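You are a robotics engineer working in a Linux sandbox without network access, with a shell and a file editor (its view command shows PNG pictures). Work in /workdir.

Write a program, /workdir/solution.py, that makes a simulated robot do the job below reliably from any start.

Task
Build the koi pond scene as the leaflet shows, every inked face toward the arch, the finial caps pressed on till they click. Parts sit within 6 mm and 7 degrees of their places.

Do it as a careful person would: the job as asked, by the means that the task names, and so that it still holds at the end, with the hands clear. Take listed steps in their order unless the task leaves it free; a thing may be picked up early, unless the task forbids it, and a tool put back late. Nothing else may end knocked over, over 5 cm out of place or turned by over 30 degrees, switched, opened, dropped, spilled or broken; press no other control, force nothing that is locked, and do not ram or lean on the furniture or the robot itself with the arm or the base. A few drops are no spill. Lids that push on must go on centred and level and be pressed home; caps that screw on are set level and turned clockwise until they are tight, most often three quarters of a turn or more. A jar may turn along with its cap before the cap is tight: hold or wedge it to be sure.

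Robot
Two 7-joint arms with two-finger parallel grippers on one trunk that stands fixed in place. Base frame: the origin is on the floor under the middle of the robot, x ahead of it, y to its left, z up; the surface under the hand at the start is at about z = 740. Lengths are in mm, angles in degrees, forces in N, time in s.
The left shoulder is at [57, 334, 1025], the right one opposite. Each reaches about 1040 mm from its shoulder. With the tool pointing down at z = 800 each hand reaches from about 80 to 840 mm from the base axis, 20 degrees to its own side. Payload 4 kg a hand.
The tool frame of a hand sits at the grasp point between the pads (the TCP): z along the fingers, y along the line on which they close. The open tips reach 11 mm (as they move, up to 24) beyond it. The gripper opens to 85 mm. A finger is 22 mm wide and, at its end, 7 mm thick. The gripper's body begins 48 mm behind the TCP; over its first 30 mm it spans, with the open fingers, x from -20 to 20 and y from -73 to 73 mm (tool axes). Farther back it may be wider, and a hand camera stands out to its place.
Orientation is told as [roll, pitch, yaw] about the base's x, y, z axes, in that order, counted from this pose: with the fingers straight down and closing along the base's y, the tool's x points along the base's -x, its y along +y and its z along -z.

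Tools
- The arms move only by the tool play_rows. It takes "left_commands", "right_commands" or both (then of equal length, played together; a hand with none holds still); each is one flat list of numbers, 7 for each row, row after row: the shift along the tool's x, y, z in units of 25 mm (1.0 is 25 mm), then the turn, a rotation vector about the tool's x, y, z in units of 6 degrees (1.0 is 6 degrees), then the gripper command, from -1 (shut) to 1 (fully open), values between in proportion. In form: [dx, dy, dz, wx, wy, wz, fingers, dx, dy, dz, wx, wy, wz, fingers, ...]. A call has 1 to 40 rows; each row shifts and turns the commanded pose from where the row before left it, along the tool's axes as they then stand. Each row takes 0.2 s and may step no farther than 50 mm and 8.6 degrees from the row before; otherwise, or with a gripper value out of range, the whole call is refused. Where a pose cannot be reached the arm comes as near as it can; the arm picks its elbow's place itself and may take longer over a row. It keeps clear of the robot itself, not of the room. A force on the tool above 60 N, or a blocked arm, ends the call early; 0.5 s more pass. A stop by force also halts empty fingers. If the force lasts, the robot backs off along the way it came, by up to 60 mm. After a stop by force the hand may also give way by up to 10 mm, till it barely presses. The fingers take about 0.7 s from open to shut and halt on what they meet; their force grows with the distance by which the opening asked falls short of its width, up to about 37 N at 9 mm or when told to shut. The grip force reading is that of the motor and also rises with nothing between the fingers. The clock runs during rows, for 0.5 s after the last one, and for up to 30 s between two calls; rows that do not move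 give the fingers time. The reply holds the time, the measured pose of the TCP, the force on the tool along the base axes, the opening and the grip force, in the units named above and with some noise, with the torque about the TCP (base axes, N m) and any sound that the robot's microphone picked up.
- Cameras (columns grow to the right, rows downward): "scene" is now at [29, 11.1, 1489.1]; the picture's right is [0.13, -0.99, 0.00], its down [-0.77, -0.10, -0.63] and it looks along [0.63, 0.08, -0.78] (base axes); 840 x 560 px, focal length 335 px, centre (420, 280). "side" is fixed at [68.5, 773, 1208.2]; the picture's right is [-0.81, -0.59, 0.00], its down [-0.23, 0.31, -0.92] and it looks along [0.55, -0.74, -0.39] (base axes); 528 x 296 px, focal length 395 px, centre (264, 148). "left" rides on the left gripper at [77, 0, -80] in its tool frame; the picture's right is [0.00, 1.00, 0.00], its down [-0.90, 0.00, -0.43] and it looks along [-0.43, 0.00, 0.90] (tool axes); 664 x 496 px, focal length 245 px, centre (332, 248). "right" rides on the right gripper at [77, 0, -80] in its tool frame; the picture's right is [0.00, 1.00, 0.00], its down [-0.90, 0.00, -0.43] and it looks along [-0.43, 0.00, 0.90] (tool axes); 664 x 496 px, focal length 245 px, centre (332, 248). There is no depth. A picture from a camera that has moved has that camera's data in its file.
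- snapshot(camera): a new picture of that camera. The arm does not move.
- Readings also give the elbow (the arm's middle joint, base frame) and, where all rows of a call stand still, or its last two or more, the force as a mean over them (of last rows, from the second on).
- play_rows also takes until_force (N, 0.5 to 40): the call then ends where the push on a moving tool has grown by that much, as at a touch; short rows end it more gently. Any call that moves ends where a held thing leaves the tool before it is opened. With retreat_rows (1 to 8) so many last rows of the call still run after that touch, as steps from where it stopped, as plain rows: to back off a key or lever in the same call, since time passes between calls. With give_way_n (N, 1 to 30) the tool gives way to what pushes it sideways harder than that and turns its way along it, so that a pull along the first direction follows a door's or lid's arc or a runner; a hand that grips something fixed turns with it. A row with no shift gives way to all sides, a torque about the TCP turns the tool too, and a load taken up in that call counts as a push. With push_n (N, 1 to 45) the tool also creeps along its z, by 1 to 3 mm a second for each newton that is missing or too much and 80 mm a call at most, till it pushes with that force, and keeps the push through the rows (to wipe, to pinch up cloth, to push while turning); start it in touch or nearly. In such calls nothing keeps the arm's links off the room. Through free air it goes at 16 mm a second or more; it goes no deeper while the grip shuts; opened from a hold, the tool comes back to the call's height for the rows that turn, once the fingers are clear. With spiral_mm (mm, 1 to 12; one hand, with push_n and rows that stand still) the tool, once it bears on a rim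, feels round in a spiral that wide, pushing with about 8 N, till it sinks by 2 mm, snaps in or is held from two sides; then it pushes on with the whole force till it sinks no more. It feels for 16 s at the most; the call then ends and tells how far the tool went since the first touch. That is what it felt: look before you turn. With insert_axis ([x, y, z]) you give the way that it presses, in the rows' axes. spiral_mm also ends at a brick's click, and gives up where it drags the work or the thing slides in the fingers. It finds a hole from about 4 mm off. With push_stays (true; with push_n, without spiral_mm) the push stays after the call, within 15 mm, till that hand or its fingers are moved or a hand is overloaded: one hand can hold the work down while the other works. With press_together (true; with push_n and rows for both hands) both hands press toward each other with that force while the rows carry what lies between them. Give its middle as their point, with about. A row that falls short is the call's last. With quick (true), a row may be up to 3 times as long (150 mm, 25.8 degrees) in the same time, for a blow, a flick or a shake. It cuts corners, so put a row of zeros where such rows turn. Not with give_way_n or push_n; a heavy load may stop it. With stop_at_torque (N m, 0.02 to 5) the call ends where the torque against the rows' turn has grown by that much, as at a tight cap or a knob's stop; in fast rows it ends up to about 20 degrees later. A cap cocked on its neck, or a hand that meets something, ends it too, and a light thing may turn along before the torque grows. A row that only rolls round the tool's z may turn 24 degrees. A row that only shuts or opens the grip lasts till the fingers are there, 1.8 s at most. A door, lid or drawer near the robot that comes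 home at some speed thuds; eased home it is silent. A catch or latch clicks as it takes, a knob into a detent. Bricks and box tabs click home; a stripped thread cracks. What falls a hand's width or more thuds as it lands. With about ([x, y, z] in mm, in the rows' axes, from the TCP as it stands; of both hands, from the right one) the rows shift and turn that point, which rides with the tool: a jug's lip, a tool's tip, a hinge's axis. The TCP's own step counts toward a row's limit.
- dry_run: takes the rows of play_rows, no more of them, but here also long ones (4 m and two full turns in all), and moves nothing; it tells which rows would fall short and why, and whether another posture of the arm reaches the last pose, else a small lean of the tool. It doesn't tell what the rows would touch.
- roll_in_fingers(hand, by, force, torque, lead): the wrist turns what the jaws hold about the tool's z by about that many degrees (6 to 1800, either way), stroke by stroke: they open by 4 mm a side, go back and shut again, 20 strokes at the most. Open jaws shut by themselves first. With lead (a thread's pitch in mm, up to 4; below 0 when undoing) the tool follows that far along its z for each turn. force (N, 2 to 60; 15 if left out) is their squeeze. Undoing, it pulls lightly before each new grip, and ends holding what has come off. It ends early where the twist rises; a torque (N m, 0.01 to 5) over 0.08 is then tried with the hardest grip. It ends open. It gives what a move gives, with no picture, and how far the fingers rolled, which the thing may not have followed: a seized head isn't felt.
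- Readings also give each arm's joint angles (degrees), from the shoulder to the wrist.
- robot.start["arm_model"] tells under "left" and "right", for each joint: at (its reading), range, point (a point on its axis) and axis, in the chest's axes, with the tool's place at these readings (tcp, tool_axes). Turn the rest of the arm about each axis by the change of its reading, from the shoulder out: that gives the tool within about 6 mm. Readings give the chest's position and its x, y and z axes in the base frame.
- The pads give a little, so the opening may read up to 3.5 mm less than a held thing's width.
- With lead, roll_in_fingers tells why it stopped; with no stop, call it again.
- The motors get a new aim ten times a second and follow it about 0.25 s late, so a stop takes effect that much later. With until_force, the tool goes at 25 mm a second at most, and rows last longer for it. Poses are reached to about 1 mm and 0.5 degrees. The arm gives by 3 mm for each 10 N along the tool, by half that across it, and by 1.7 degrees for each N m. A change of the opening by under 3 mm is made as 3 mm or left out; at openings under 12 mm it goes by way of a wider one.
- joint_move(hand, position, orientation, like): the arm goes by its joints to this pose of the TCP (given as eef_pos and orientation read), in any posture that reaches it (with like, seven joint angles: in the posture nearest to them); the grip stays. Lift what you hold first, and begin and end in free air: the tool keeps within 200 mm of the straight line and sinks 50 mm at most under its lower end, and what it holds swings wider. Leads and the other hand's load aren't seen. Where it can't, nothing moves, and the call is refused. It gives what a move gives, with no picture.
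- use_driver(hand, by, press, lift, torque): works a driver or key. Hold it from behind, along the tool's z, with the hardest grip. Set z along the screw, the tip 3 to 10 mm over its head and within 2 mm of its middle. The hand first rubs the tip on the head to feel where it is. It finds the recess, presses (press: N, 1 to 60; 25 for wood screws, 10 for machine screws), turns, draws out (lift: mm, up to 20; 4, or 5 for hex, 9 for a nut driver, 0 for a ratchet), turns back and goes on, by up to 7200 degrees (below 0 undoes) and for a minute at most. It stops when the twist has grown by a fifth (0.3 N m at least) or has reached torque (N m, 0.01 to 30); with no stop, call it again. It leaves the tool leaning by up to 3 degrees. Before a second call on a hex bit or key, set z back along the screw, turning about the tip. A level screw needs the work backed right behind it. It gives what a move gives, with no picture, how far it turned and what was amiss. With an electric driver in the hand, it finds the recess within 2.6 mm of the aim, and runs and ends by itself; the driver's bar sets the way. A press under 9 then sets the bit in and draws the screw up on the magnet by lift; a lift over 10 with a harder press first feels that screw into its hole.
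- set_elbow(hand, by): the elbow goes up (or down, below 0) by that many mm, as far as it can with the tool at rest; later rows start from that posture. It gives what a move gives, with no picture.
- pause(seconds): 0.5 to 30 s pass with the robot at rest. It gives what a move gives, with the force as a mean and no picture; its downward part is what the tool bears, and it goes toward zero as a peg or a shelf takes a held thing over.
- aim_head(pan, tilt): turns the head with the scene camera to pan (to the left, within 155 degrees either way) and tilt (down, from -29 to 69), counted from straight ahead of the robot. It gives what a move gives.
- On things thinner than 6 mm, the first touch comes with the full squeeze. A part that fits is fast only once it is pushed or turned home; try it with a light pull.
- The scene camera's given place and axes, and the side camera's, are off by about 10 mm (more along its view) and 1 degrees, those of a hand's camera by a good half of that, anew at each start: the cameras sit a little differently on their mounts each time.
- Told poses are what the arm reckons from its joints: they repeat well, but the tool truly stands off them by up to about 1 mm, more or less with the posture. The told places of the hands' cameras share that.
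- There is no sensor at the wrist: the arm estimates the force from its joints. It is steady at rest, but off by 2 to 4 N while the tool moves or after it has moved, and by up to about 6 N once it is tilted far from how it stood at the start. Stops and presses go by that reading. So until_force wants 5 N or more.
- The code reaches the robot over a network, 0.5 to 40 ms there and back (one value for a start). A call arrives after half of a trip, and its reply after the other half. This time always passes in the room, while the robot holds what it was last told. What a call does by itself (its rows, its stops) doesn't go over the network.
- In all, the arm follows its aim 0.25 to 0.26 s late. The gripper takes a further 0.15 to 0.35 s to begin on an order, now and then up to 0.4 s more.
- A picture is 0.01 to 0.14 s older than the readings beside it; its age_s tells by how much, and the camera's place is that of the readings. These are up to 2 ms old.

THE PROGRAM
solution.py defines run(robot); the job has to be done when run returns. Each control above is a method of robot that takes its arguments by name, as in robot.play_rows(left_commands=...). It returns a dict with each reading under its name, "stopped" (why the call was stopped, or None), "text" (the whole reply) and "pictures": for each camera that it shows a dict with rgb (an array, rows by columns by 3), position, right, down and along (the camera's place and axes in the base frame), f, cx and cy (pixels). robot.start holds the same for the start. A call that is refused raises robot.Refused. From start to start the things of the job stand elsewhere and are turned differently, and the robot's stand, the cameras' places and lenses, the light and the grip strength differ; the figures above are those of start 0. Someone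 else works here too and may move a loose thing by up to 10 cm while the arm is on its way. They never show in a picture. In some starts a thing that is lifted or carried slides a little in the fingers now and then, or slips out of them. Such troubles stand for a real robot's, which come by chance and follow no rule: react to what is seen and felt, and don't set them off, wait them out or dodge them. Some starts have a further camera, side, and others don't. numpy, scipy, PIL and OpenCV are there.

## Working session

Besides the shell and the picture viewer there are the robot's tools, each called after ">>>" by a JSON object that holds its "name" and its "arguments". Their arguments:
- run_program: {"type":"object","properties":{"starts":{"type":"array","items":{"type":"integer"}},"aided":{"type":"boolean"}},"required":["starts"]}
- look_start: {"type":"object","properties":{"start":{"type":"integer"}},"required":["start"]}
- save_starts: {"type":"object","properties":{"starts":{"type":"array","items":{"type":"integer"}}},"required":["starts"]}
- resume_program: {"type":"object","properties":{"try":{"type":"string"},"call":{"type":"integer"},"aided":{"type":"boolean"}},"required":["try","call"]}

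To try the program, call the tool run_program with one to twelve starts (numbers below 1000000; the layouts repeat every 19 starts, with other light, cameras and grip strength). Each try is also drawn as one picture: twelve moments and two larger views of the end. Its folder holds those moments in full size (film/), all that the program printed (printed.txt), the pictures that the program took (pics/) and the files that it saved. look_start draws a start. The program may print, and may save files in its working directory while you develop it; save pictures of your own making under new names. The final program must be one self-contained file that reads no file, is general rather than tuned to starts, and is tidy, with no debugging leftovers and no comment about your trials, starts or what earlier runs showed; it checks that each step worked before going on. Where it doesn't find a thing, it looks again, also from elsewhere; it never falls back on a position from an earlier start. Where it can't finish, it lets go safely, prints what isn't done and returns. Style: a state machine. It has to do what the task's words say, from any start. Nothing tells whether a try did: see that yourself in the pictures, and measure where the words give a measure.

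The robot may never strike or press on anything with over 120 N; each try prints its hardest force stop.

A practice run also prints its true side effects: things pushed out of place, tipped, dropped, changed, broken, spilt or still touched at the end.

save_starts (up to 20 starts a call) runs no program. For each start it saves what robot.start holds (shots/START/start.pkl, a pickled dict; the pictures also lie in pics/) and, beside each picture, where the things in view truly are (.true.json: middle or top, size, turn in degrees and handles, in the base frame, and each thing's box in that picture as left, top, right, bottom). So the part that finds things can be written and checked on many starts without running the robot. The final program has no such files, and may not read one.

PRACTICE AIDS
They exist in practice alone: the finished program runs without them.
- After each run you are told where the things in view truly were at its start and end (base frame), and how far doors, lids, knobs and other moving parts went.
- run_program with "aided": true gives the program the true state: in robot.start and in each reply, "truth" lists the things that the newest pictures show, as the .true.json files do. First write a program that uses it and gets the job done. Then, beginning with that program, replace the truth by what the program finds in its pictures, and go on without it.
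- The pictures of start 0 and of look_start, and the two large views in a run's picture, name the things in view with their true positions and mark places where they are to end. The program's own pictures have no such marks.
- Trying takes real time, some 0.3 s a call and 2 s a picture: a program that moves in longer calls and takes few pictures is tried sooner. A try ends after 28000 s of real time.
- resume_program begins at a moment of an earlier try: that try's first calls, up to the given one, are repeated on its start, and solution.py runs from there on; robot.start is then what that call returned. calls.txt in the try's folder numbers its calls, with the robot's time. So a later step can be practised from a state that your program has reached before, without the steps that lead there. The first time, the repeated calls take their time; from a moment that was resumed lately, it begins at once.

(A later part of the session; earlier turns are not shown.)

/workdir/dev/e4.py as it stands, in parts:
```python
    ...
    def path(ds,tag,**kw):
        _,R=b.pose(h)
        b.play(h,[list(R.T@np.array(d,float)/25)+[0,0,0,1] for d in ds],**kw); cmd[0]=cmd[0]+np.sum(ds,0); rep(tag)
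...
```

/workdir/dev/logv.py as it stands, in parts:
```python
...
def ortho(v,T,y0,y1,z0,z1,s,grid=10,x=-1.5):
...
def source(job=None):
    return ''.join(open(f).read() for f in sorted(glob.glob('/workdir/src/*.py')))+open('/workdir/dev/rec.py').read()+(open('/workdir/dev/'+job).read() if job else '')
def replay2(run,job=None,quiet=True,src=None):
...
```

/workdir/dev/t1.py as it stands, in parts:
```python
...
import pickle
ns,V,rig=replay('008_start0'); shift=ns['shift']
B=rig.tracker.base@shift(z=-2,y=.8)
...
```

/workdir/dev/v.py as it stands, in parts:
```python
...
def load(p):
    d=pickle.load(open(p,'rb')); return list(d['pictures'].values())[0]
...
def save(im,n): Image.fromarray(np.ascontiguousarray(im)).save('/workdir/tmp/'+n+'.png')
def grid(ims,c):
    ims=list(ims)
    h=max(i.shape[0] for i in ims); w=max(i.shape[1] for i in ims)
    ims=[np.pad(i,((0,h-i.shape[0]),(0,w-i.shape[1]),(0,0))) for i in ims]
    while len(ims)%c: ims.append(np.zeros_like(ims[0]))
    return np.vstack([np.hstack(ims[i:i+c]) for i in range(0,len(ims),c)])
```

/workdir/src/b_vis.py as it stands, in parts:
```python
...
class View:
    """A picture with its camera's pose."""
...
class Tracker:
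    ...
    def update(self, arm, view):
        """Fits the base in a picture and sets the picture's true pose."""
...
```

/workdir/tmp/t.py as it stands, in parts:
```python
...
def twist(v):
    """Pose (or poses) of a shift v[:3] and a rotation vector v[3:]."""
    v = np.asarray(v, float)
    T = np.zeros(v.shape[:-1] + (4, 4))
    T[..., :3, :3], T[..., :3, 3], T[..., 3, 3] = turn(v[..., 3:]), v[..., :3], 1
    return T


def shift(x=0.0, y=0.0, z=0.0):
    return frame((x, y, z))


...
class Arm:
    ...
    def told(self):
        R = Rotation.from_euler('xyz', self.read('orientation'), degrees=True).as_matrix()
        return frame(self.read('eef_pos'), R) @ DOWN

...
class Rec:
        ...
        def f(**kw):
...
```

```bash
cd /workdir; cat dev/rec.py dev/logv.py dev/v.py dev/t2.py dev/e7.py; cat dev/lib1.py dev/e6.py | head -300
```

```text
# ---- development recorder
import pickle as _pk, time as _tm
np.set_printoptions(precision=2, suppress=True, linewidth=200)
class Rec:
    def __init__(s, robot):
        s.r = robot; s.start = robot.start; s.Refused = robot.Refused; s.f = open('log.pkl', 'wb'); s.n = 0; s.t = 0
        _pk.dump(('start', {}, {k: v for k, v in robot.start.items() if k != 'pictures'}), s.f)
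    def __getattr__(s, name):
        def f(**kw):
            try: r = getattr(s.r, name)(**kw)
            except s.r.Refused as e:
                _pk.dump((name, kw, str(e)), s.f); raise
            s.t = r.get('time_s', s.t); q = dict(r)
            if name == 'snapshot':
                s.n += 1
                q['pictures'] = {c: {**p, 'rgb': cv2.imencode('.png', np.asarray(p['rgb']))[1]} for c, p in r['pictures'].items()}
            _pk.dump((name, kw, q), s.f); s.f.flush()
            return r
        return f
import pickle, cv2, numpy as np, glob
def readlog(run):
    out=[]
    with open(glob.glob('/workdir/runs/%s/log.pkl'%run)[0],'rb') as f:
        while True:
            try: out.append(pickle.load(f))
            except Exception: break
    return out
def pic(e):
    p=dict(list(e[2]['pictures'].values())[0]); p['rgb']=cv2.imdecode(p['rgb'],1); return p
class End(BaseException): pass
class Replay:
    class Refused(Exception): pass
    def __init__(s,run):
        s.log=readlog(run); s.start=s.log[0][2]; s.i=1; s.t=0; s.n=0
    def __getattr__(s,name):
        def f(**kw):
            if s.i>=len(s.log): raise End()
            e=s.log[s.i]; s.i+=1
            if e[0]!=name: print('DIVERGED',s.i,e[0],name); raise End()
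            if isinstance(e[2],str): raise s.Refused(e[2])
            r=dict(e[2]); s.t=r.get('time_s',s.t)
            if name=='snapshot': r['pictures']={kw['camera']:pic(e)}; s.n+=1
            return r
        return f
def replay(run,quiet=True):
    """re-runs the run's own solution.py on its log; gives the namespace and the views"""
    import io,contextlib,os
    ns={}; os.chdir('/workdir/tmp'); exec(open(glob.glob('/workdir/runs/%s/solution.py'%run)[0]).read(),ns)
    views=[]; V=ns['View']; init=V.__init__
    def hook(self,p): init(self,p); views.append(self)
    V.__init__=hook; ns['Rec']=lambda r:r; rigs=[]; G=ns['Rig']; gi=G.__init__
    def ghook(self,r): gi(self,r); rigs.append(self)
    G.__init__=ghook
    with contextlib.redirect_stdout(io.StringIO()) if quiet else contextlib.nullcontext():
        try: ns['run'](Replay(run))
        except End: pass
    os.chdir('/workdir/dev')
    return ns,views,rigs[0]
def ortho(v,T,y0,y1,z0,z1,s,grid=10,x=-1.5):
    ys=y1-np.arange(int((y1-y0)*s))/s; zs=z1-np.arange(int((z1-z0)*s))/s
    Y,Z=np.meshgrid(ys,zs); X=np.stack([Y*0+x,Y,Z],-1)@T[:3,:3].T+T[:3,3]
    im=v.pick(v.project(X),method=cv2.INTER_CUBIC)
    im=np.clip(255*(np.clip(im,0,255)/255)**.7,0,255).astype(np.uint8)
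    if grid:
        for y in range(int(np.ceil(y0/grid))*grid,int(y1)+1,grid):
            for z in range(int(np.ceil(z0/grid))*grid,int(z1)+1,grid):
                cv2.circle(im,(int(round((y1-y)*s)),int(round((z1-z)*s))),2,(0,255,255) if y==0 or z==0 else (255,0,255),-1)
    return im
def source(job=None):
    return ''.join(open(f).read() for f in sorted(glob.glob('/workdir/src/*.py')))+open('/workdir/dev/rec.py').read()+(open('/workdir/dev/'+job).read() if job else '')
def replay2(run,job=None,quiet=True,src=None):
    import io,contextlib,os
    ns={}; os.chdir('/workdir/tmp'); exec(src or source(job),ns)
    views=[]; V=ns['View']; init=V.__init__
    def hook(self,p): init(self,p); views.append(self)
    V.__init__=hook; ns['Rec']=lambda r:r; rigs=[]; G=ns['Rig']; gi=G.__init__
    def ghook(self,r): gi(self,r); rigs.append(self)
    G.__init__=ghook
    with contextlib.redirect_stdout(io.StringIO()) if quiet else contextlib.nullcontext():
        try: ns['run'](Replay(run))
        except End: pass
    os.chdir('/workdir/dev')
    return ns,views,rigs[0]
import pickle, numpy as np, cv2, sys, json
from PIL import Image
def load(p):
    d=pickle.load(open(p,'rb')); return list(d['pictures'].values())[0]
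def loadpng(p):
    d=json.load(open(p[:-4]+'.json')); d={k:(np.array(v) if isinstance(v,list) else v) for k,v in d.items()}
    d['rgb']=np.array(Image.open(p).convert('RGB')); return d
def up(im,s): return cv2.resize(im,None,fx=s,fy=s,interpolation=cv2.INTER_CUBIC)
def save(im,n): Image.fromarray(np.ascontiguousarray(im)).save('/workdir/tmp/'+n+'.png')
def grid(ims,c):
    ims=list(ims)
    h=max(i.shape[0] for i in ims); w=max(i.shape[1] for i in ims)
    ims=[np.pad(i,((0,h-i.shape[0]),(0,w-i.shape[1]),(0,0))) for i in ims]
    while len(ims)%c: ims.append(np.zeros_like(ims[0]))
    return np.vstack([np.hstack(ims[i:i+c]) for i in range(0,len(ims),c)])
from logv import *
from v import save,grid
import time
RK={'left reed':(85,-335),'right reed':(85,-175),'sky':(85,255),'blue wave':(25,255),'orange koi':(10,-335),'white koi':(10,-165),'teal wave':(-35,255),'yellow koi':(10,-250),'red koi':(-65,-335),'green wave':(-95,255),'left lily':(-65,-250),'right lily':(-65,-170),'pebbles':(-155,255),'left post':(85,-282),'right post':(85,-228)}
out=[]; cols={}
for s in (0,9,12,17):
    ns,V,rig=replay2('008_start%d'%s,'e7.py'); globals().update({k:ns[k] for k in ('shift','twist','mesh','span','put','inv','kit','INK','turn_of')})
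    B=rig.tracker.base; print(s,rig.tracker.x[38:].round(2),rig.tracker.whites)
    vr=min(V,key=lambda v:np.linalg.norm(v.eye-put(B,(-202,-250,283)))); vl=V[-1]
    ims={id(v):cv2.resize(v.rgb.astype(np.uint8),None,fx=2,fy=2,interpolation=cv2.INTER_CUBIC) for v in (vl,vr)}
    for p in kit():
        v=vl if p.hand=='left' else vr; sd=1 if p.hand=='left' else -1; t=time.time()
        poses=B@twist(mesh(span(-200,150,2.5),sd*span(130,400,2.5),-3,0,0,0)); use=p.shape.points[:,2]>0.5
        T,sc=p.shape.match(v,poses,(0,1),use); e=(inv(B)@T)[:2,3]-RK[p.name]
        T0=B@shift(*RK[p.name],-3); s0=p.shape.scores(v,T0[None],use)[0]
        print('  %-11s'%p.name,e.round(1),'%.2f %.2f %.1fs'%(sc,s0,time.time()-t))
        c=v.pick(v.project(put(T0,p.shape.points-(p.shape.half,0,0)-2*p.shape.out))[None])[0]/v.white
        for k,ink in INK.items():
            m=(p.shape.inks==ink).all(1)&use
            if m.any(): cols.setdefault((k,p.name),[]).append(np.median(3*(c[m]+3)/(c[m]+3).sum(1,keepdims=True),0).round(2))
        for q in v.project(put(T,p.shape.seen_from(v,T)[0][use])): cv2.circle(ims[id(v)],tuple(np.int32((q*2+.5).round())),1,(255,0,255),-1)
    if s in (0,17): out+=[i[::-1,::-1][150:850,250:1100] for i in ims.values()]
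for k,c in cols.items(): print(k,np.median(c,0).round(2),np.ptp(c,axis=0).round(2))
save(grid(out,2),'a')
def run(robot):
    rig=Rig(Rec(robot)); L,R=rig.left,rig.right; tr=rig.tracker
    def park(a): return a.go(shift(380,300*a.side,1060)@spin(y=-15)@DOWN,width=85)
    def rep(a,tag):
        print(tag,a.name,'t',rig.state['time_s'],tr.support,round(float(np.median(tr.misfit))*.3,2),tr.x[38:],'err',put(a.error,a.told[:3,3])-a.told[:3,3],'rem',tr.x[19*(a.side<0)+13:][:6],a.read('joint angles').round())
    print(park(L),park(R))
    print(R.go(looking((560,0,760),430,65,0)))
    v=rig.picture('right'); b=find_base(v,765); print(b); tr.place_base(b); tr.update(R,v); rep(R,'find')
    for a in (R,L):
        s=a.side
        for d,e,az in ((260,65,0),(230,30,-20*s),(200,45,-60*s),(190,75,-90*s),(170,100,90*s),(190,65,90*s),(190,75,45*s),(250,35,15*s)):
            T=looking(tr.base[:3,3],d,e,az) if az!=-90*s else looking(tr.base[:3,3],d,e,-75*s)
            if abs(az)==90 and az*s>0: T=shift(*tr.base[:3,3])@shift(0,s*(40 if e==100 else 0),130)@spin(x=-s*(50 if e==100 else 15))@spin(z=90*s)@DOWN
            if not a.can_go(T): print('cannot',d,e,az,a.slack(T)); continue
            ok=a.go(T); a.look(); rep(a,'%s %s'%(ok,(d,e,az)))
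        B=tr.base
        for p,d,e in ([((-65,-210,20),150,20),((-65,-300,20),150,20),((10,-200,45),190,25),((10,-300,45),190,25),((85,-200,60),230,35),((85,-310,60),230,35),((10,-250,30),330,50)] if a is R else
                      [((-155,255,0),170,25),((-95,255,10),200,35),((-35,255,20),210,35),((25,255,30),210,35),((85,255,60),230,30),((-35,255,30),330,50)]):
            T=looking(put(B,p),d,e,0)
            if not a.can_go(T): print('cannot',p); continue
            ok=a.go(T); a.look(); rep(a,'%s %s'%(ok,p))
        park(a)
    print(tr.x[:19],tr.x[19:38]); print(np.sqrt(np.diag(tr.P)))
import numpy as np, pickle, time
from scipy.spatial.transform import Rotation as Rot
from scipy.optimize import least_squares
from scipy.ndimage import map_coordinates, gaussian_filter
np.set_printoptions(precision=2,suppress=True,linewidth=200)
R0 = np.diag([-1.0, 1.0, -1.0])
def ori(r, p, y): return Rot.from_euler('xyz', [r, p, y], degrees=True).as_matrix() @ R0
def rv(v): return Rot.from_rotvec(np.array(v,float),degrees=True).as_matrix()
def vr(R): return Rot.from_matrix(R).as_rotvec(degrees=True)
def flat(side, phi): return rv([-side*phi,0,0])@ori(0,0,90*side)
def camR(p):
    u,_,vt=np.linalg.svd(np.array([p['right'],p['down'],p['along']],float).T); return u@vt
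def cam(p,c=np.zeros(6)):
    R=camR(p); return np.array(p['position'])+R@c[:3], R@rv(c[3:6])
def proj(p,X,c=np.zeros(6)):
    t,R=cam(p,c); q=(np.asarray(X,float)-t)@R
    return np.stack([p['cx']+p['f']*q[...,0]/q[...,2],p['cy']+p['f']*q[...,1]/q[...,2]],-1)

names=['pitch','L','l','w','y1','y3','y5','y7','yp','xp','hs','bx0','bx1','by','bias']
m0=np.array([19,120.4,16.4,3.3,60,32,50,26,98.5,-76,14.3,-94,94,114,0.])
def model(m):
    d=dict(zip(names,m)); R=[]
    for r in range(9):
        x=(4-r)*d['pitch']
        if r%2==0: R.append((x,0,d['w'],d['L'],12,1))
        else:
            for s in (1,-1): R.append((x,s*d['y%d'%r],d['w'],d['l'],3,1))
    for s in (1,-1): R.append((d['xp'],s*d['yp'],d['hs'],d['hs'],3,3))
    X=[];N=[];K=[]
    for x,y,w,l,n,n2 in R:
        for s in (1,-1):
            for t in ((np.arange(n)+1)/(n+1)-.5): X.append((x+s*w/2,y+t*l,0)); N.append((s,0,0)); K.append(0)
            for t in ((np.arange(n2)+1)/(n2+1)-.5): X.append((x+t*w,y+s*l/2,0)); N.append((0,s,0)); K.append(0)
    for t in np.linspace(-.9,.9,10):
        X.append((d['bx1'],t*114,0));N.append((1,0,0));K.append(1)
        X.append((d['bx0'],t*114,0));N.append((-1,0,0));K.append(1)
        for s in (1,-1): X.append((t*94,s*d['by'],0));N.append((0,s,0));K.append(1)
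    return np.array(X,float),np.array(N,float),np.array(K)
def world(b,X): return X@Rot.from_euler('z',b[3],degrees=True).as_matrix().T+b[:3]
def measure(p,c,b,m,rad):
    X,N,K=model(m); T=np.cross(N,[0,0,1])
    q=proj(p,world(b,X),c); t=proj(p,world(b,X+T*.1),c)-q; t/=np.linalg.norm(t,axis=1)[:,None]
    n=np.stack([t[:,1],-t[:,0]],1); n*=np.sign(((proj(p,world(b,X+N*.1),c)-q)*n).sum(1))[:,None]
    im=p['rgb'].astype(float); ch=[im[...,0], im[...,2]-im[...,0]]
    s=np.arange(-rad-1,rad+1.01,.25); pts=q[:,None]+s[None,:,None]*n[:,None]-.5
    pr=np.where(K[:,None]==0,*[np.mean([map_coordinates(h,[pts[...,1]+k*t[:,1,None],pts[...,0]+k*t[:,0,None]],order=3,mode='nearest') for k in (-.6,0,.6)],0) for h in ch])
    g=pr[:,4:]-pr[:,:-4]; ss=s[2:-2]; i=np.clip(g.argmax(1),1,g.shape[1]-2); a=np.arange(len(i))
    y0,y1,y2=g[a,i-1],g[a,i],g[a,i+1]; off=ss[i]+.25*.5*(y0-y2)/np.minimum(y0-2*y1+y2,-1e-6)
    dark=gaussian_filter(im.max(2),3)
    ok=(y1>15)&(y1>=y0)&(y1>=y2)&(q>5).all(1)&(q<[659,491]).all(1)
    ok&=map_coordinates(dark,[q[:,1],q[:,0]],order=1)>70
    return ok,q+off[:,None]*n,n,K

MM=np.array([19,121.2,17.2,3.7,60,32,50,26,99,-76,14.8,-94,94,115,-.45])
CC={'left':np.array([-1.094,-0.193,0.087,0.157,0.241,0.119]),'right':np.array([-3.048,1.82,1.188,-0.082,0.579,0.304])}
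BB=np.array([615,100,767.,0])
def pnp(p,c0):
    c=c0.copy(); X=world(BB,model(MM)[0])
    for rad in (3,2,2,1.5,1.5,1.5):
        ok,qq,n,K=measure(p,c,BB,MM,rad)
        f=lambda c:np.r_[(((proj(p,X,c)-qq)*n).sum(1)+MM[-1]*(K==0))[ok]/.15,(c-c0)/[3,3,3,.5,.5,.5]]
        c=least_squares(f,c,loss='cauchy').x
    return c,ok.sum(),np.median(abs(f(c)))*.15
class Bot:
    def __init__(s, robot):
        s.r = robot; s.last = robot.start; s.n = 0
        s.g = {h: float(np.clip(robot.start[h+'_opening']/42.5-1,-1,1)) if robot.start[h+'_grasp_force']<10 else -1. for h in ('left','right')}
        s.c = {h: s.pose(h) for h in s.g}
        s.T = {h: (np.zeros(3),np.eye(3)) for h in s.g}
    def pose(s, h): return np.array(s.last[h+'_eef_pos'], float), ori(*s.last[h+'_orientation'])
    def true(s,h):
        p,R=s.pose(h); t,Q=s.T[h]; return Q@p+t,Q@R
    def go(s, h, p1, R1=None, step=40, turn=8, grip=None, still=0, tag='', raw=False, **kw):
        p, R = s.c[h]; p1=np.array(p1,float); t,Q=s.T[h]
        if not raw: p1=Q.T@(p1-t); R1=None if R1 is None else Q.T@R1
        if R1 is None: R1 = R
        if grip is not None: s.g[h] = grip/42.5-1
        w=vr(R.T@R1); n=int(max(1,np.ceil(np.linalg.norm(p1-p)/step),np.ceil(np.linalg.norm(w)/turn)))
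        rows=[list((R@rv(w*i/n)).T@(p1-p)/n/25)+list(w/n/6)+[s.g[h]] for i in range(n)]+[[0]*6+[s.g[h]]]*still
        s.c[h]=(p1,R1)
        for i in range(0,len(rows),40):
            s.last=s.r.play_rows(**{h+'_commands':[float(v) for r in rows[i:i+40] for v in r]},**kw)
            if s.last['stopped'] or 'push_n' in kw or 'give_way_n' in kw: s.c[h]=s.pose(h); break
        s.show(h,tag); return s.last
    def by(s,h,d,**kw): return s.go(h,s.c[h][0]+np.array(d,float),raw=True,**kw)
    def grip(s,h,w,n=1): return s.by(h,[0,0,0],grip=w,still=n,tag='grip %s'%w)
    def show(s,h,tag=''):
        if tag is None: return
        L=s.last; p,R=s.true(h); snd=[l for l in L['text'].split('\n') if 'sound' in l.lower() or 'heard' in l.lower()]
        print('%-12s'%tag,h[0],'t%.0f'%L['time_s'],'tip',p+24*R[:,2],'ori',L[h+'_orientation'],'F',L[h+'_wrist_force'],'op',L[h+'_opening'],L[h+'_grasp_force'],(L['stopped'] or '')[:50],*snd)
    def look(s,h,name,fit=True):
        r=s.r.snapshot(camera=h); r['state']={a:c for a,c in s.last.items() if a not in('pictures','truth','text')}
        pickle.dump(r,open('%s_%s_%02d.pkl'%(name,h,s.n),'wb')); s.n+=1
        if fit:
            p=r['pictures'][h]; c,n,e=pnp(p,CC[h]); t0,Ra=cam(p,CC[h]); t1,Rb=cam(p,c)
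            Q=Rb@Ra.T; s.T[h]=(t1-Q@t0,Q); print('pnp',h,n,round(e,2),s.true(h)[0]-s.pose(h)[0],vr(Q))
        return r
def tip(t,R): return np.array(t,float)-24*R[:,2]
B=BB[:3]
# name, hand, rack xy, slot xy, grip (y,H), phi
JOBS=[('reedL','right',(85,-335),(57,60),(0,58),40),('reedR','right',(85,-175),(57,-60),(0,64),12),
('sky','left',(85,255),(76,0),(0,100),30),('blue','left',(25,255),(38,0),(72,46),50),
('orange','right',(10,-335),(19,32),(0,67),25),('white','right',(10,-165),(19,-32),(0,67),10),
('teal','left',(-35,255),(0,0),(72,30),50),('yellow','right',(10,-250),(-19,50),(0,49),25),('red','right',(-65,-335),(-19,-50),(0,49),10),
('green','left',(-95,255),(-38,0),(70,17),55),('lilyL','right',(-65,-250),(-57,26),(0,28),20),('lilyR','right',(-65,-170),(-57,-26),(0,28),10),
('pebble','left',(-155,255),(-76,0),(64,10),20),('postL','right',(85,-282),(-76,99),(0,85),25),('postR','right',(85,-228),(-76,-99),(0,85),10)]
PARK={'left':([430,330,1000],ori(0,-20,0)),'right':([430,-150,1000],ori(0,-20,0))}
def run(robot):
    b=Bot(robot)
    b.go('left',*PARK['left'],tag=None); b.go('right',*PARK['right'],tag=None)
    for name,h,rk,sl,g,phi in JOBS:
        o='left' if h=='right' else 'right'; sd=1 if h=='left' else -1; R=flat(sd,phi)
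        print('==',name)
        P=B+[rk[0],rk[1]+g[0],g[1]-2]; S=B+[sl[0],sl[1]+g[0],g[1]]
        b.T[h]=(np.array([.5,.6,0]) if h=='right' else np.array([1,0,1.]),np.eye(3))
        up=P-60*R[:,2]
        b.go(h,tip([up[0],up[1],max(up[2],930)],R),R,grip=30 if 'post' in name else 20,tag=None)
        b.go(h,tip(up,R),R,tag=None)
        b.look(h,name+'_pre',fit=False)
        b.go(h,tip(P,R),R,step=15,tag=None); b.grip(h,0,2)
        b.by(h,[0,0,20],step=7,tag=None)
        lift={'reedL':165,'reedR':30,'sky':35,'postL':165,'postR':165}.get(name,115 if h=='right' else 35)
        if name=='sky': b.go(h,tip([S[0],P[1],S[2]+lift],R),R,tag=None)
        elif h=='left': 
            b.go(h,tip([P[0],P[1],S[2]+90],R),R,tag=None); b.go(h,tip([S[0],P[1],S[2]+90],R),R,tag=None); lift=90
        else: b.go(h,tip([P[0],P[1],S[2]+lift],R),R,tag=None); b.go(h,tip([S[0],P[1],S[2]+lift],R),R,tag=None)
        b.go(h,tip(S+[0,0,lift],R),R,tag=None); b.go(h,tip(S+[0,0,28],R),R,step=20,tag='hover')
        b.look(h,name+'_hover')
        b.go(o,B+[sl[0]-125,sl[1]-sd*45,110],ori(0,-40,sd*20),tag=None); b.look(o,name+'_obs')
        for d in ([0,0,0],[1.3,0,0],[-1.3,0,0],[0,1.5,0],[0,-1.5,0]):
            b.go(h,tip(S+[d[0],d[1],17],R),R,step=3,tag=None)
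            b.go(h,tip(S+[d[0],d[1],-2],R),R,step=2,until_force=6,tag=str(d))
            p,Q=b.true(h)
            if (p+24*Q[:,2])[2]<S[2]+6: break
        b.grip(h,26 if 'post' in name else 12,2)
        b.go(h,tip(S-60*R[:,2],R),R,step=15,tag=None)
        b.look(o,name+'_done',fit=False)
        b.go(o,*PARK[o],tag=None)
        b.by(h,[0,0,max(0,960-b.c[h][0][2])],tag=None)
        if h=='left' or name in('reedR','white','red','lilyR','postR'): b.go(h,*PARK[h],tag=None)
```

View /workdir/start0/pics/000_scene.png

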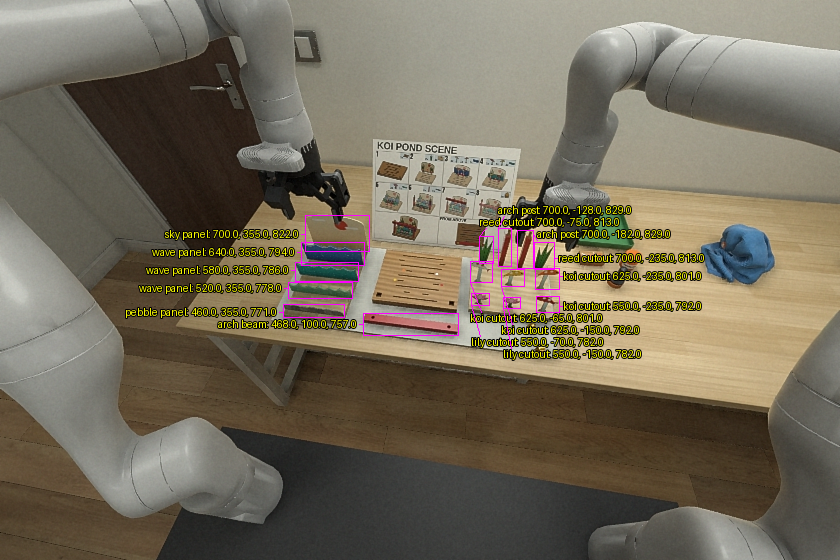

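```bash
cd /workdir; ls runs/007_start0 | head -80; ls runs/003_start0; cat shots/0/pics/000_scene.true.json | head -c 5000; ls shots
```

```text
blue_done_right_15.pkl
blue_hover_left_13.pkl
blue_obs_right_14.pkl
blue_pre_left_12.pkl
calls.txt
film
film.png
green_done_right_39.pkl
green_hover_left_37.pkl
green_obs_right_38.pkl
green_pre_left_36.pkl
lilyL_done_left_43.pkl
lilyL_hover_right_41.pkl
lilyL_obs_left_42.pkl
lilyL_pre_right_40.pkl
lilyR_done_left_47.pkl
lilyR_hover_right_45.pkl
lilyR_obs_left_46.pkl
lilyR_pre_right_44.pkl
orange_done_left_19.pkl
orange_hover_right_17.pkl
orange_obs_left_18.pkl
orange_pre_right_16.pkl
pebble_done_right_51.pkl
pebble_hover_left_49.pkl
pebble_obs_right_50.pkl
pebble_pre_left_48.pkl
pics
postL_done_left_55.pkl
postL_hover_right_53.pkl
postL_obs_left_54.pkl
postL_pre_right_52.pkl
postR_done_left_59.pkl
postR_hover_right_57.pkl
postR_obs_left_58.pkl
postR_pre_right_56.pkl
printed.txt
red_done_left_35.pkl
red_hover_right_33.pkl
red_obs_left_34.pkl
red_pre_right_32.pkl
reedL_done_left_03.pkl
reedL_hover_right_01.pkl
reedL_obs_left_02.pkl
reedL_pre_right_00.pkl
reedR_done_left_07.pkl
reedR_hover_right_05.pkl
reedR_obs_left_06.pkl
reedR_pre_right_04.pkl
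sky_done_right_11.pkl
sky_hover_left_09.pkl
sky_obs_right_10.pkl
sky_pre_left_08.pkl
solution.py
teal_done_right_27.pkl
teal_hover_left_25.pkl
teal_obs_right_26.pkl
teal_pre_left_24.pkl
white_done_left_23.pkl
white_hover_right_21.pkl
white_obs_left_22.pkl
white_pre_right_20.pkl
yellow_done_left_31.pkl
yellow_hover_right_29.pkl
yellow_obs_left_30.pkl
yellow_pre_right_28.pkl
base_left_00.pkl
base_left_01.pkl
base_left_02.pkl
base_left_03.pkl
base_left_04.pkl
base_left_05.pkl
base_left_06.pkl
base_left_07.pkl
base_left_08.pkl
base_left_09.pkl
base_left_10.pkl
base_left_11.pkl
base_left_12.pkl
beam_right_25.pkl
beam_right_26.pkl
calls.txt
cap_right_27.pkl
cap_right_28.pkl
cap_right_29.pkl
cap_right_30.pkl
crack_right_18.pkl
crack_right_19.pkl
crack_right_20.pkl
crack_right_21.pkl
crack_right_22.pkl
crack_right_23.pkl
crack_right_24.pkl
film
film.png
grip_right_31.pkl
grip_right_32.pkl
grip_right_33.pkl
grip_right_34.pkl
gview_left_35.pkl
gview_left_36.pkl
pics
prack_left_13.pkl
prack_left_14.pkl
prack_left_15.pkl
prack_left_16.pkl
prack_left_17.pkl
printed.txt
solution.py
{"time_s": 0.0, "things": [{"name": "sky panel", "centre": [700.0, 355.0, 822.0], "size": [172.0, 3.0, 139.0], "yaw": -90.0, "tilt": 0, "foot_top_z": [752.0, 892.0], "box": [305, 215, 369, 251]}, {"name": "reed cutout", "centre": [700.0, -75.0, 813.0], "size": [35.0, 3.0, 122.0], "yaw": -90.0, "tilt": 0, "foot_top_z": [752.0, 874.0], "box": [479, 236, 493, 263]}, {"name": "reed cutout", "centre": [700.0, -235.0, 813.0], "size": [35.0, 3.0, 122.0], "yaw": -90.0, "tilt": 0, "foot_top_z": [752.0, 874.0], "box": [534, 242, 554, 269]}, {"name": "wave panel", "centre": [640.0, 355.0, 794.0], "size": [172.0, 3.0, 84.0], "yaw": -90.0, "tilt": 0, "foot_top_z": [752.0, 836.0], "box": [301, 242, 364, 265]}, {"name": "koi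 cutout", "centre": [625.0, -235.0, 801.0], "size": [58.0, 3.0, 96.0], "yaw": -90.0, "tilt": 0, "foot_top_z": [752.0, 849.0], "box": [535, 268, 559, 289]}, {"name": "koi cutout", "centre": [625.0, -65.0, 801.0], "size": [58.0, 3.0, 96.0], "yaw": -90.0, "tilt": 0, "foot_top_z": [752.0, 849.0], "box": [470, 261, 492, 282]}, {"name": "wave panel", "centre": [580.0, 355.0, 786.0], "size": [172.0, 3.0, 66.0], "yaw": -90.0, "tilt": 0, "foot_top_z": [752.0, 819.0], "box": [295, 262, 358, 281]}, {"name": "koi cutout", "centre": [625.0, -150.0, 792.0], "size": [57.0, 3.0, 78.0], "yaw": -90.0, "tilt": 0, "foot_top_z": [752.0, 831.0], "box": [501, 269, 524, 286]}, {"name": "koi cutout", "centre": [550.0, -235.0, 792.0], "size": [57.0, 3.0, 78.0], "yaw": -90.0, "tilt": 0, "foot_top_z": [752.0, 831.0], "box": [536, 296, 559, 312]}, {"name": "wave panel", "centre": [520.0, 355.0, 778.0], "size": [172.0, 3.0, 50.0], "yaw": -90.0, "tilt": 0, "foot_top_z": [752.0, 803.0], "box": [288, 282, 352, 298]}, {"name": "lily cutout", "centre": [550.0, -70.0, 782.0], "size": [44.0, 3.0, 60.0], "yaw": -90.0, "tilt": 0, "foot_top_z": [752.0, 812.0], "box": [471, 293, 489, 305]}, {"name": "lily cutout", "centre": [550.0, -150.0, 782.0], "size": [44.0, 3.0, 60.0], "yaw": -90.0, "tilt": 0, "foot_top_z": [752.0, 812.0], "box": [503, 297, 520, 308]}, {"name": "pebble panel", "centre": [460.0, 355.0, 771.0], "size": [161.0, 3.0, 38.0], "yaw": -90.0, "tilt": 0, "foot_top_z": [752.0, 790.0], "box": [283, 304, 344, 317]}, {"name": "arch post", "centre": [700.0, -128.0, 829.0], "size": [14.0, 14.0, 154.0], "yaw": -90.0, "tilt": 0, "foot_top_z": [752.0, 906.0], "box": [498, 228, 511, 266]}, {"name": "arch post", "centre": [700.0, -182.0, 829.0], "size": [14.0, 14.0, 154.0], "yaw": -90.0, "tilt": 0, "foot_top_z":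 [752.0, 906.0], "box": [517, 230, 533, 268]}, {"name": "arch beam", "centre": [468.0, 100.0, 757.0], "size": [244.0, 22.0, 16.0], "yaw": -90.0, "tilt": 0, "foot_top_z": [749.0, 765.0], "box": [363, 313, 458, 335]}]}0
1
10
11
12
13
14
15
16
17
18
2
3
4
5
6
7
8
9
```

```bash
cd /workdir/dev; cat > /tmp/a.py <<'E'
import sys; sys.path.insert(0,'/workdir/dev')
from v import *
import glob
fs=sorted(glob.glob('/workdir/runs/007_start0/*_obs_*.pkl'),key=lambda f:int(f[-6:-4]))
ims=[load(f)['rgb'][::-1,::-1] for f in fs]
save(grid([ims[i] for i in (0,2,3,4,9,10,12,13,14)],3),'a')
fs=sorted(glob.glob('/workdir/runs/003_start0/cap_*.pkl'))
save(grid([load(f)['rgb'][::-1,::-1] for f in fs],2),'b')
E
python /tmp/a.py; ls ../runs/002_start0 ../runs/004_start0 ../runs/005_start0 ../runs/006_start0
```

```text
../runs/002_start0:
base0.pkl
base1.pkl
calls.txt
cap0.pkl
film
film.png
leaf0.pkl
leaf1.pkl
leaf2.pkl
leaf3.pkl
leaf4.pkl
pics
printed.txt
sc0.pkl
side0.pkl
solution.py

../runs/004_start0:
calls.txt
film
film.png
gv_left_18.pkl
gv_left_19.pkl
gv_left_20.pkl
gv_left_21.pkl
held_left_02.pkl
held_left_04.pkl
held_left_06.pkl
held_right_16.pkl
held_right_17.pkl
obs_right_03.pkl
obs_right_05.pkl
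pics
pre_left_00.pkl
pre_left_01.pkl
pre_right_15.pkl
printed.txt
small_left_07.pkl
small_left_08.pkl
small_left_09.pkl
small_left_10.pkl
small_left_11.pkl
small_left_12.pkl
small_left_13.pkl
small_left_14.pkl
solution.py

../runs/005_start0:
calls.txt
film
film.png
gv_left_00.pkl
gv_left_01.pkl
gv_left_02.pkl
gv_left_03.pkl
pics
printed.txt
solution.py

../runs/006_start0:
calls.txt
film
film.png
hover_right_01.pkl
hover_right_03.pkl
in_left_05.pkl
obs_left_02.pkl
obs_left_04.pkl
pics
pre_right_00.pkl
printed.txt
solution.py
```

View /workdir/tmp/a.png

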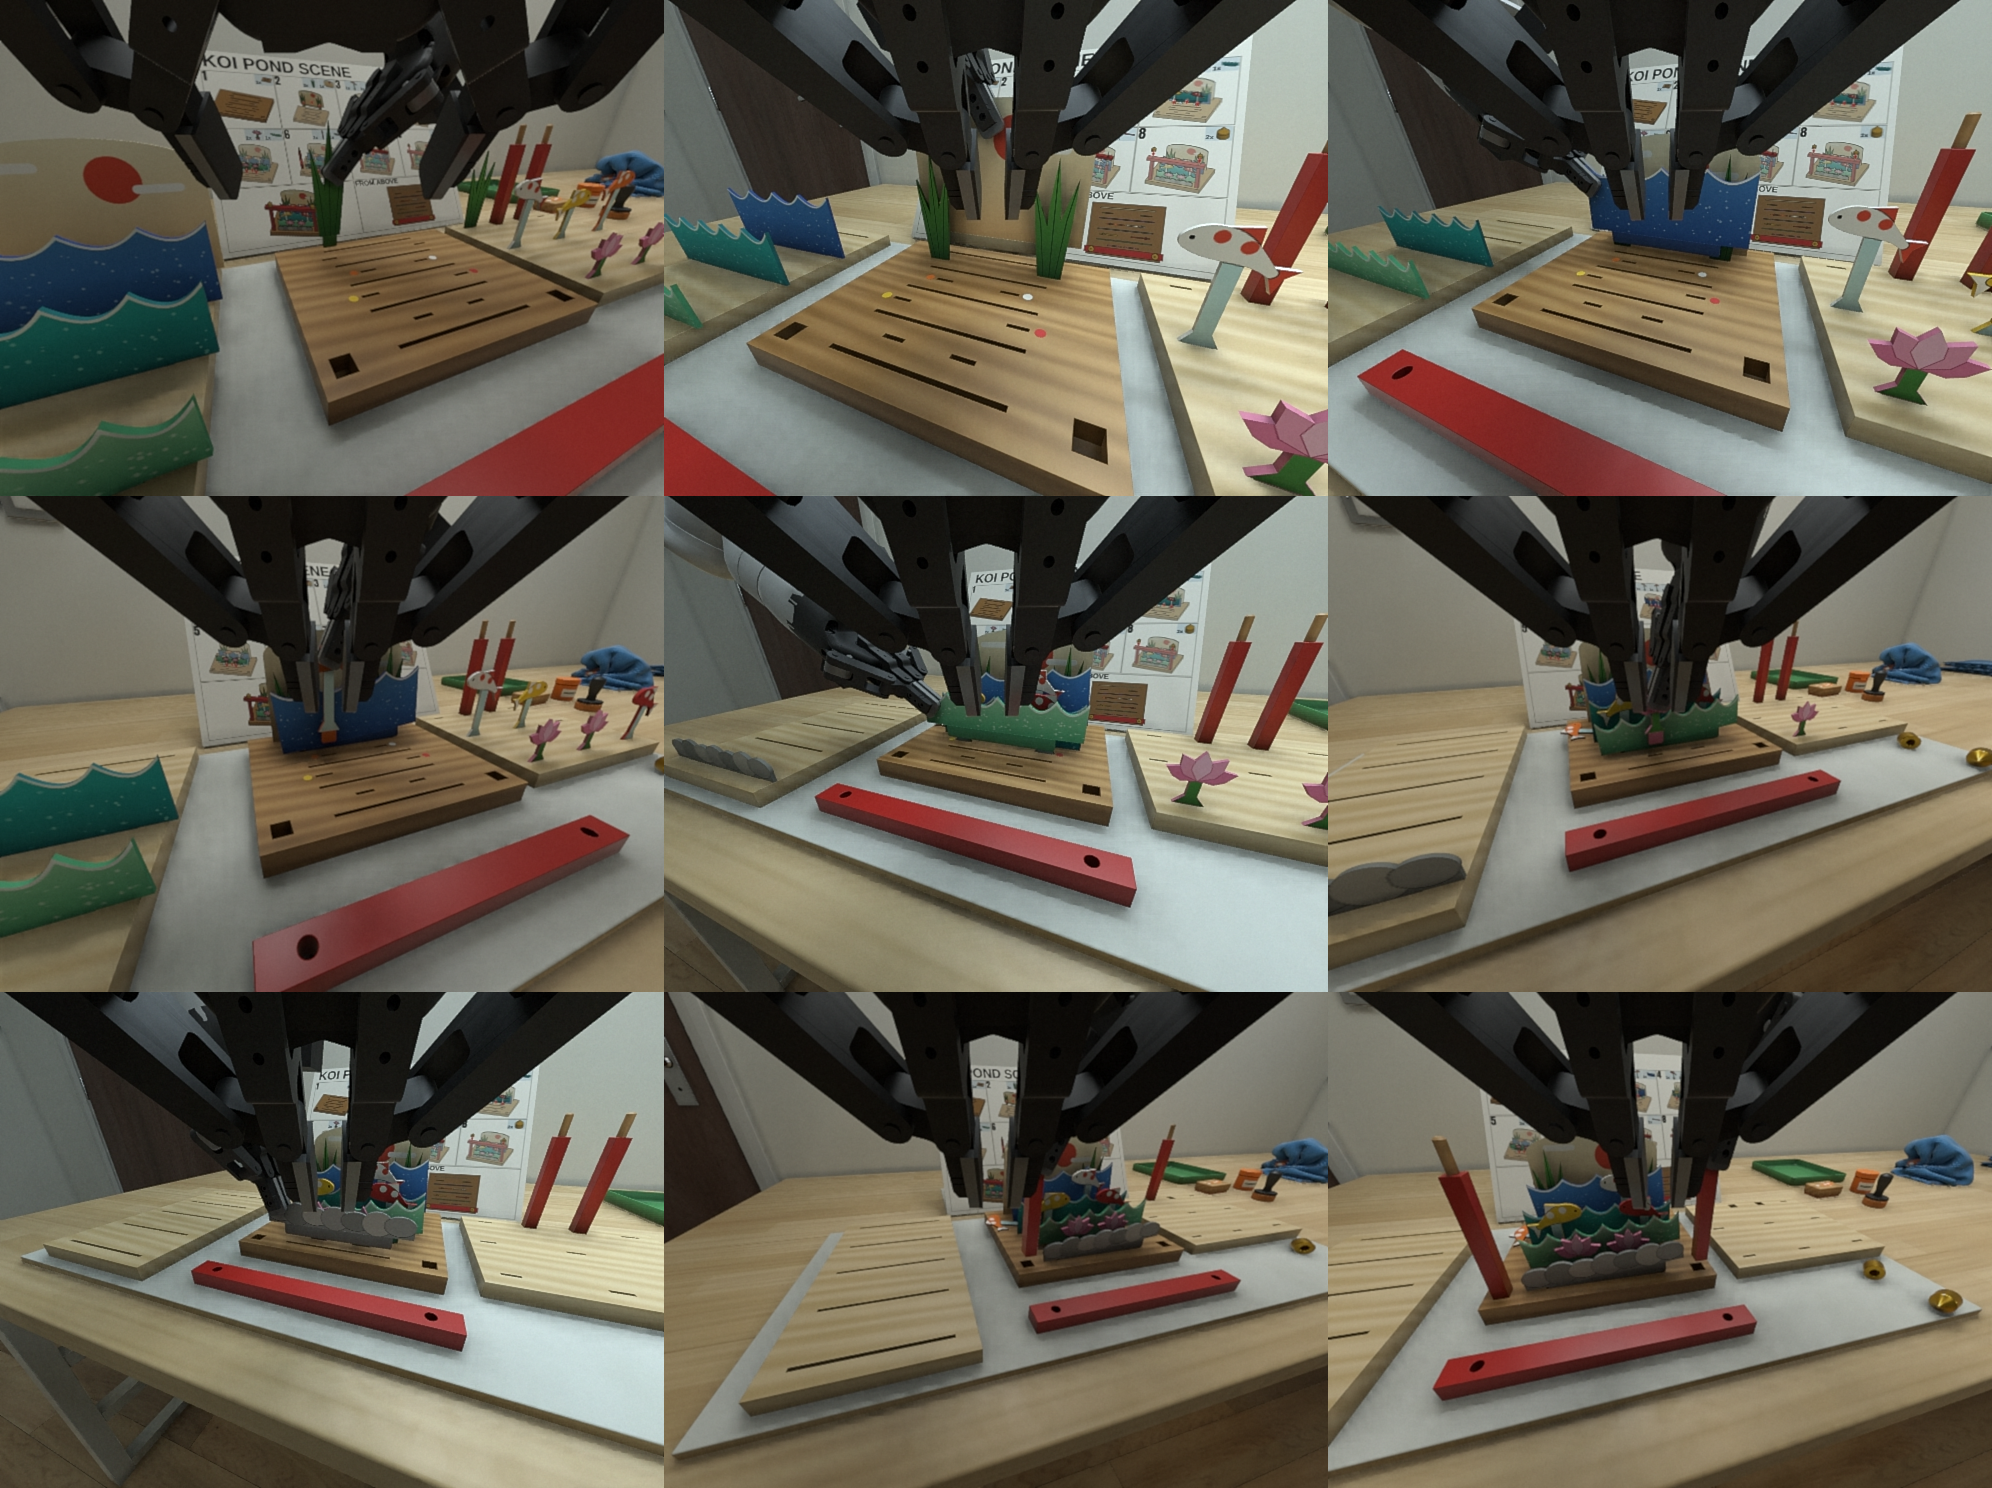

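View /workdir/tmp/b.png

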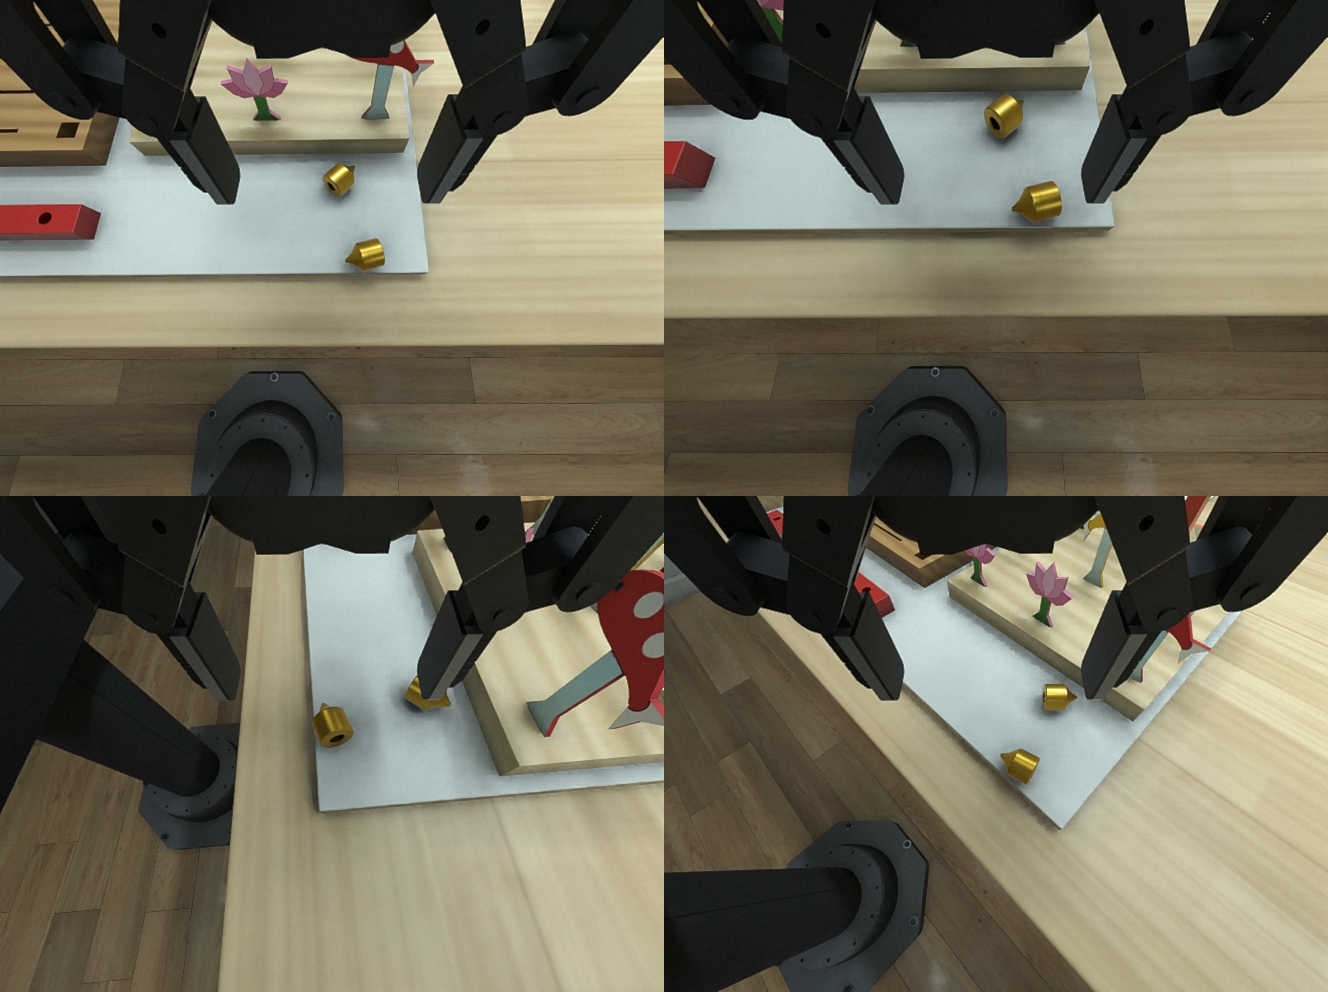

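```bash
cd /workdir/dev; cat > t3.py <<'E'
from logv import *
from v import save,grid
import pickle
RK={'left reed':(85,-335),'right reed':(85,-175),'sky':(85,255),'blue wave':(25,255),'orange koi':(10,-335),'white koi':(10,-165),'teal wave':(-35,255),'yellow koi':(10,-250),'red koi':(-65,-335),'green wave':(-95,255),'left lily':(-65,-250),'right lily':(-65,-170),'pebbles':(-155,255),'left post':(85,-282),'right post':(85,-228)}
ns,V,rig=replay2('008_start0','e7.py'); globals().update({k:ns[k] for k in ('shift','twist','mesh','span','put','inv','kit','INK','turn_of')})
B=rig.tracker.base; print(rig.tracker.x[38:],len(V))
out=[]
P={p.name:p for p in kit()}
for n,i in (('pebbles',-6),('green wave',-5),('teal wave',-4),('blue wave',-3)):
    p=P[n]; T=B@shift(*RK[n],-3); s=5; z1=p.shape.high[2]+6
    im=ortho(V[i],T,-92,92,-4,z1,s,grid=0)
    for _,y,z in p.shape.points: cv2.circle(im,(int(round((92-y)*s)),int(round((z1-z)*s))),1,(255,0,0),-1)
    out.append(im)
save(np.vstack(out),'a')
E
python t3.py
```

```text
[615.62  99.84 768.07  -0.08] 26
```

View /workdir/tmp/a.png

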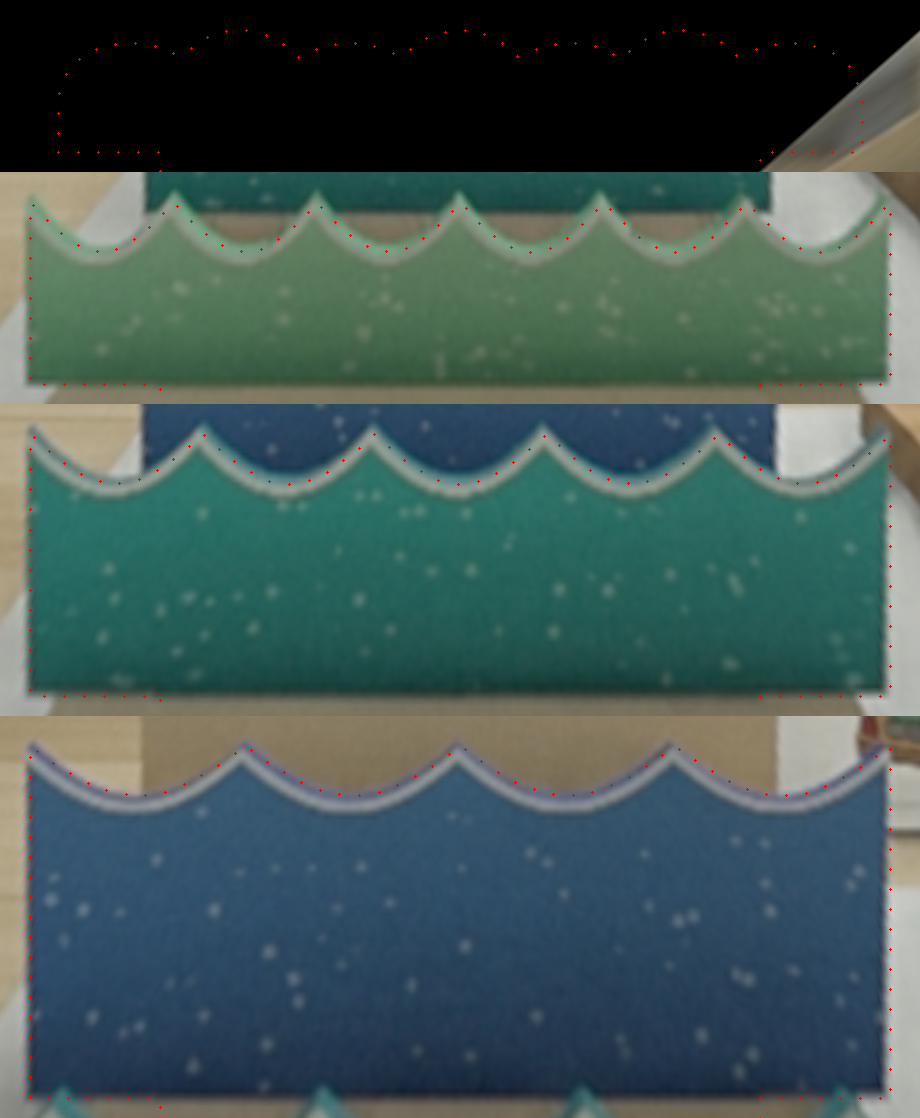

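```bash
cd /workdir/dev; cat > t3.py <<'E'
from logv import *
from v import save,grid,load
import pickle
ns={}; exec(source(),ns); globals().update(ns)
P={p.name:p for p in kit()}
out=[]
for f in sorted(glob.glob('/workdir/runs/003_start0/prack*.pkl')):
    v=View(load(f)); v.pose=v.told@twist([-1.094,-0.193,0.087,0.157,0.241,0.119])
    out.append(v.rgb[::-1,::-1].astype(np.uint8))
save(grid(out,3),'b')
out=[]
for f in sorted(glob.glob('/workdir/runs/003_start0/prack*.pkl')):
    v=View(load(f)); v.pose=v.told@twist([-1.094,-0.193,0.087,0.157,0.241,0.119])
    p=P['pebbles']; T=shift(460,355,765.5); s=6; z1=p.shape.high[2]+6
    im=ortho(v,T,-92,92,-4,z1,s,grid=0)
    for _,y,z in p.shape.points: cv2.circle(im,(int(round((92-y)*s)),int(round((z1-z)*s))),1,(255,0,0),-1)
    out.append(im)
save(np.vstack(out),'a')
E
python t3.py
```

```text
(no output)
```

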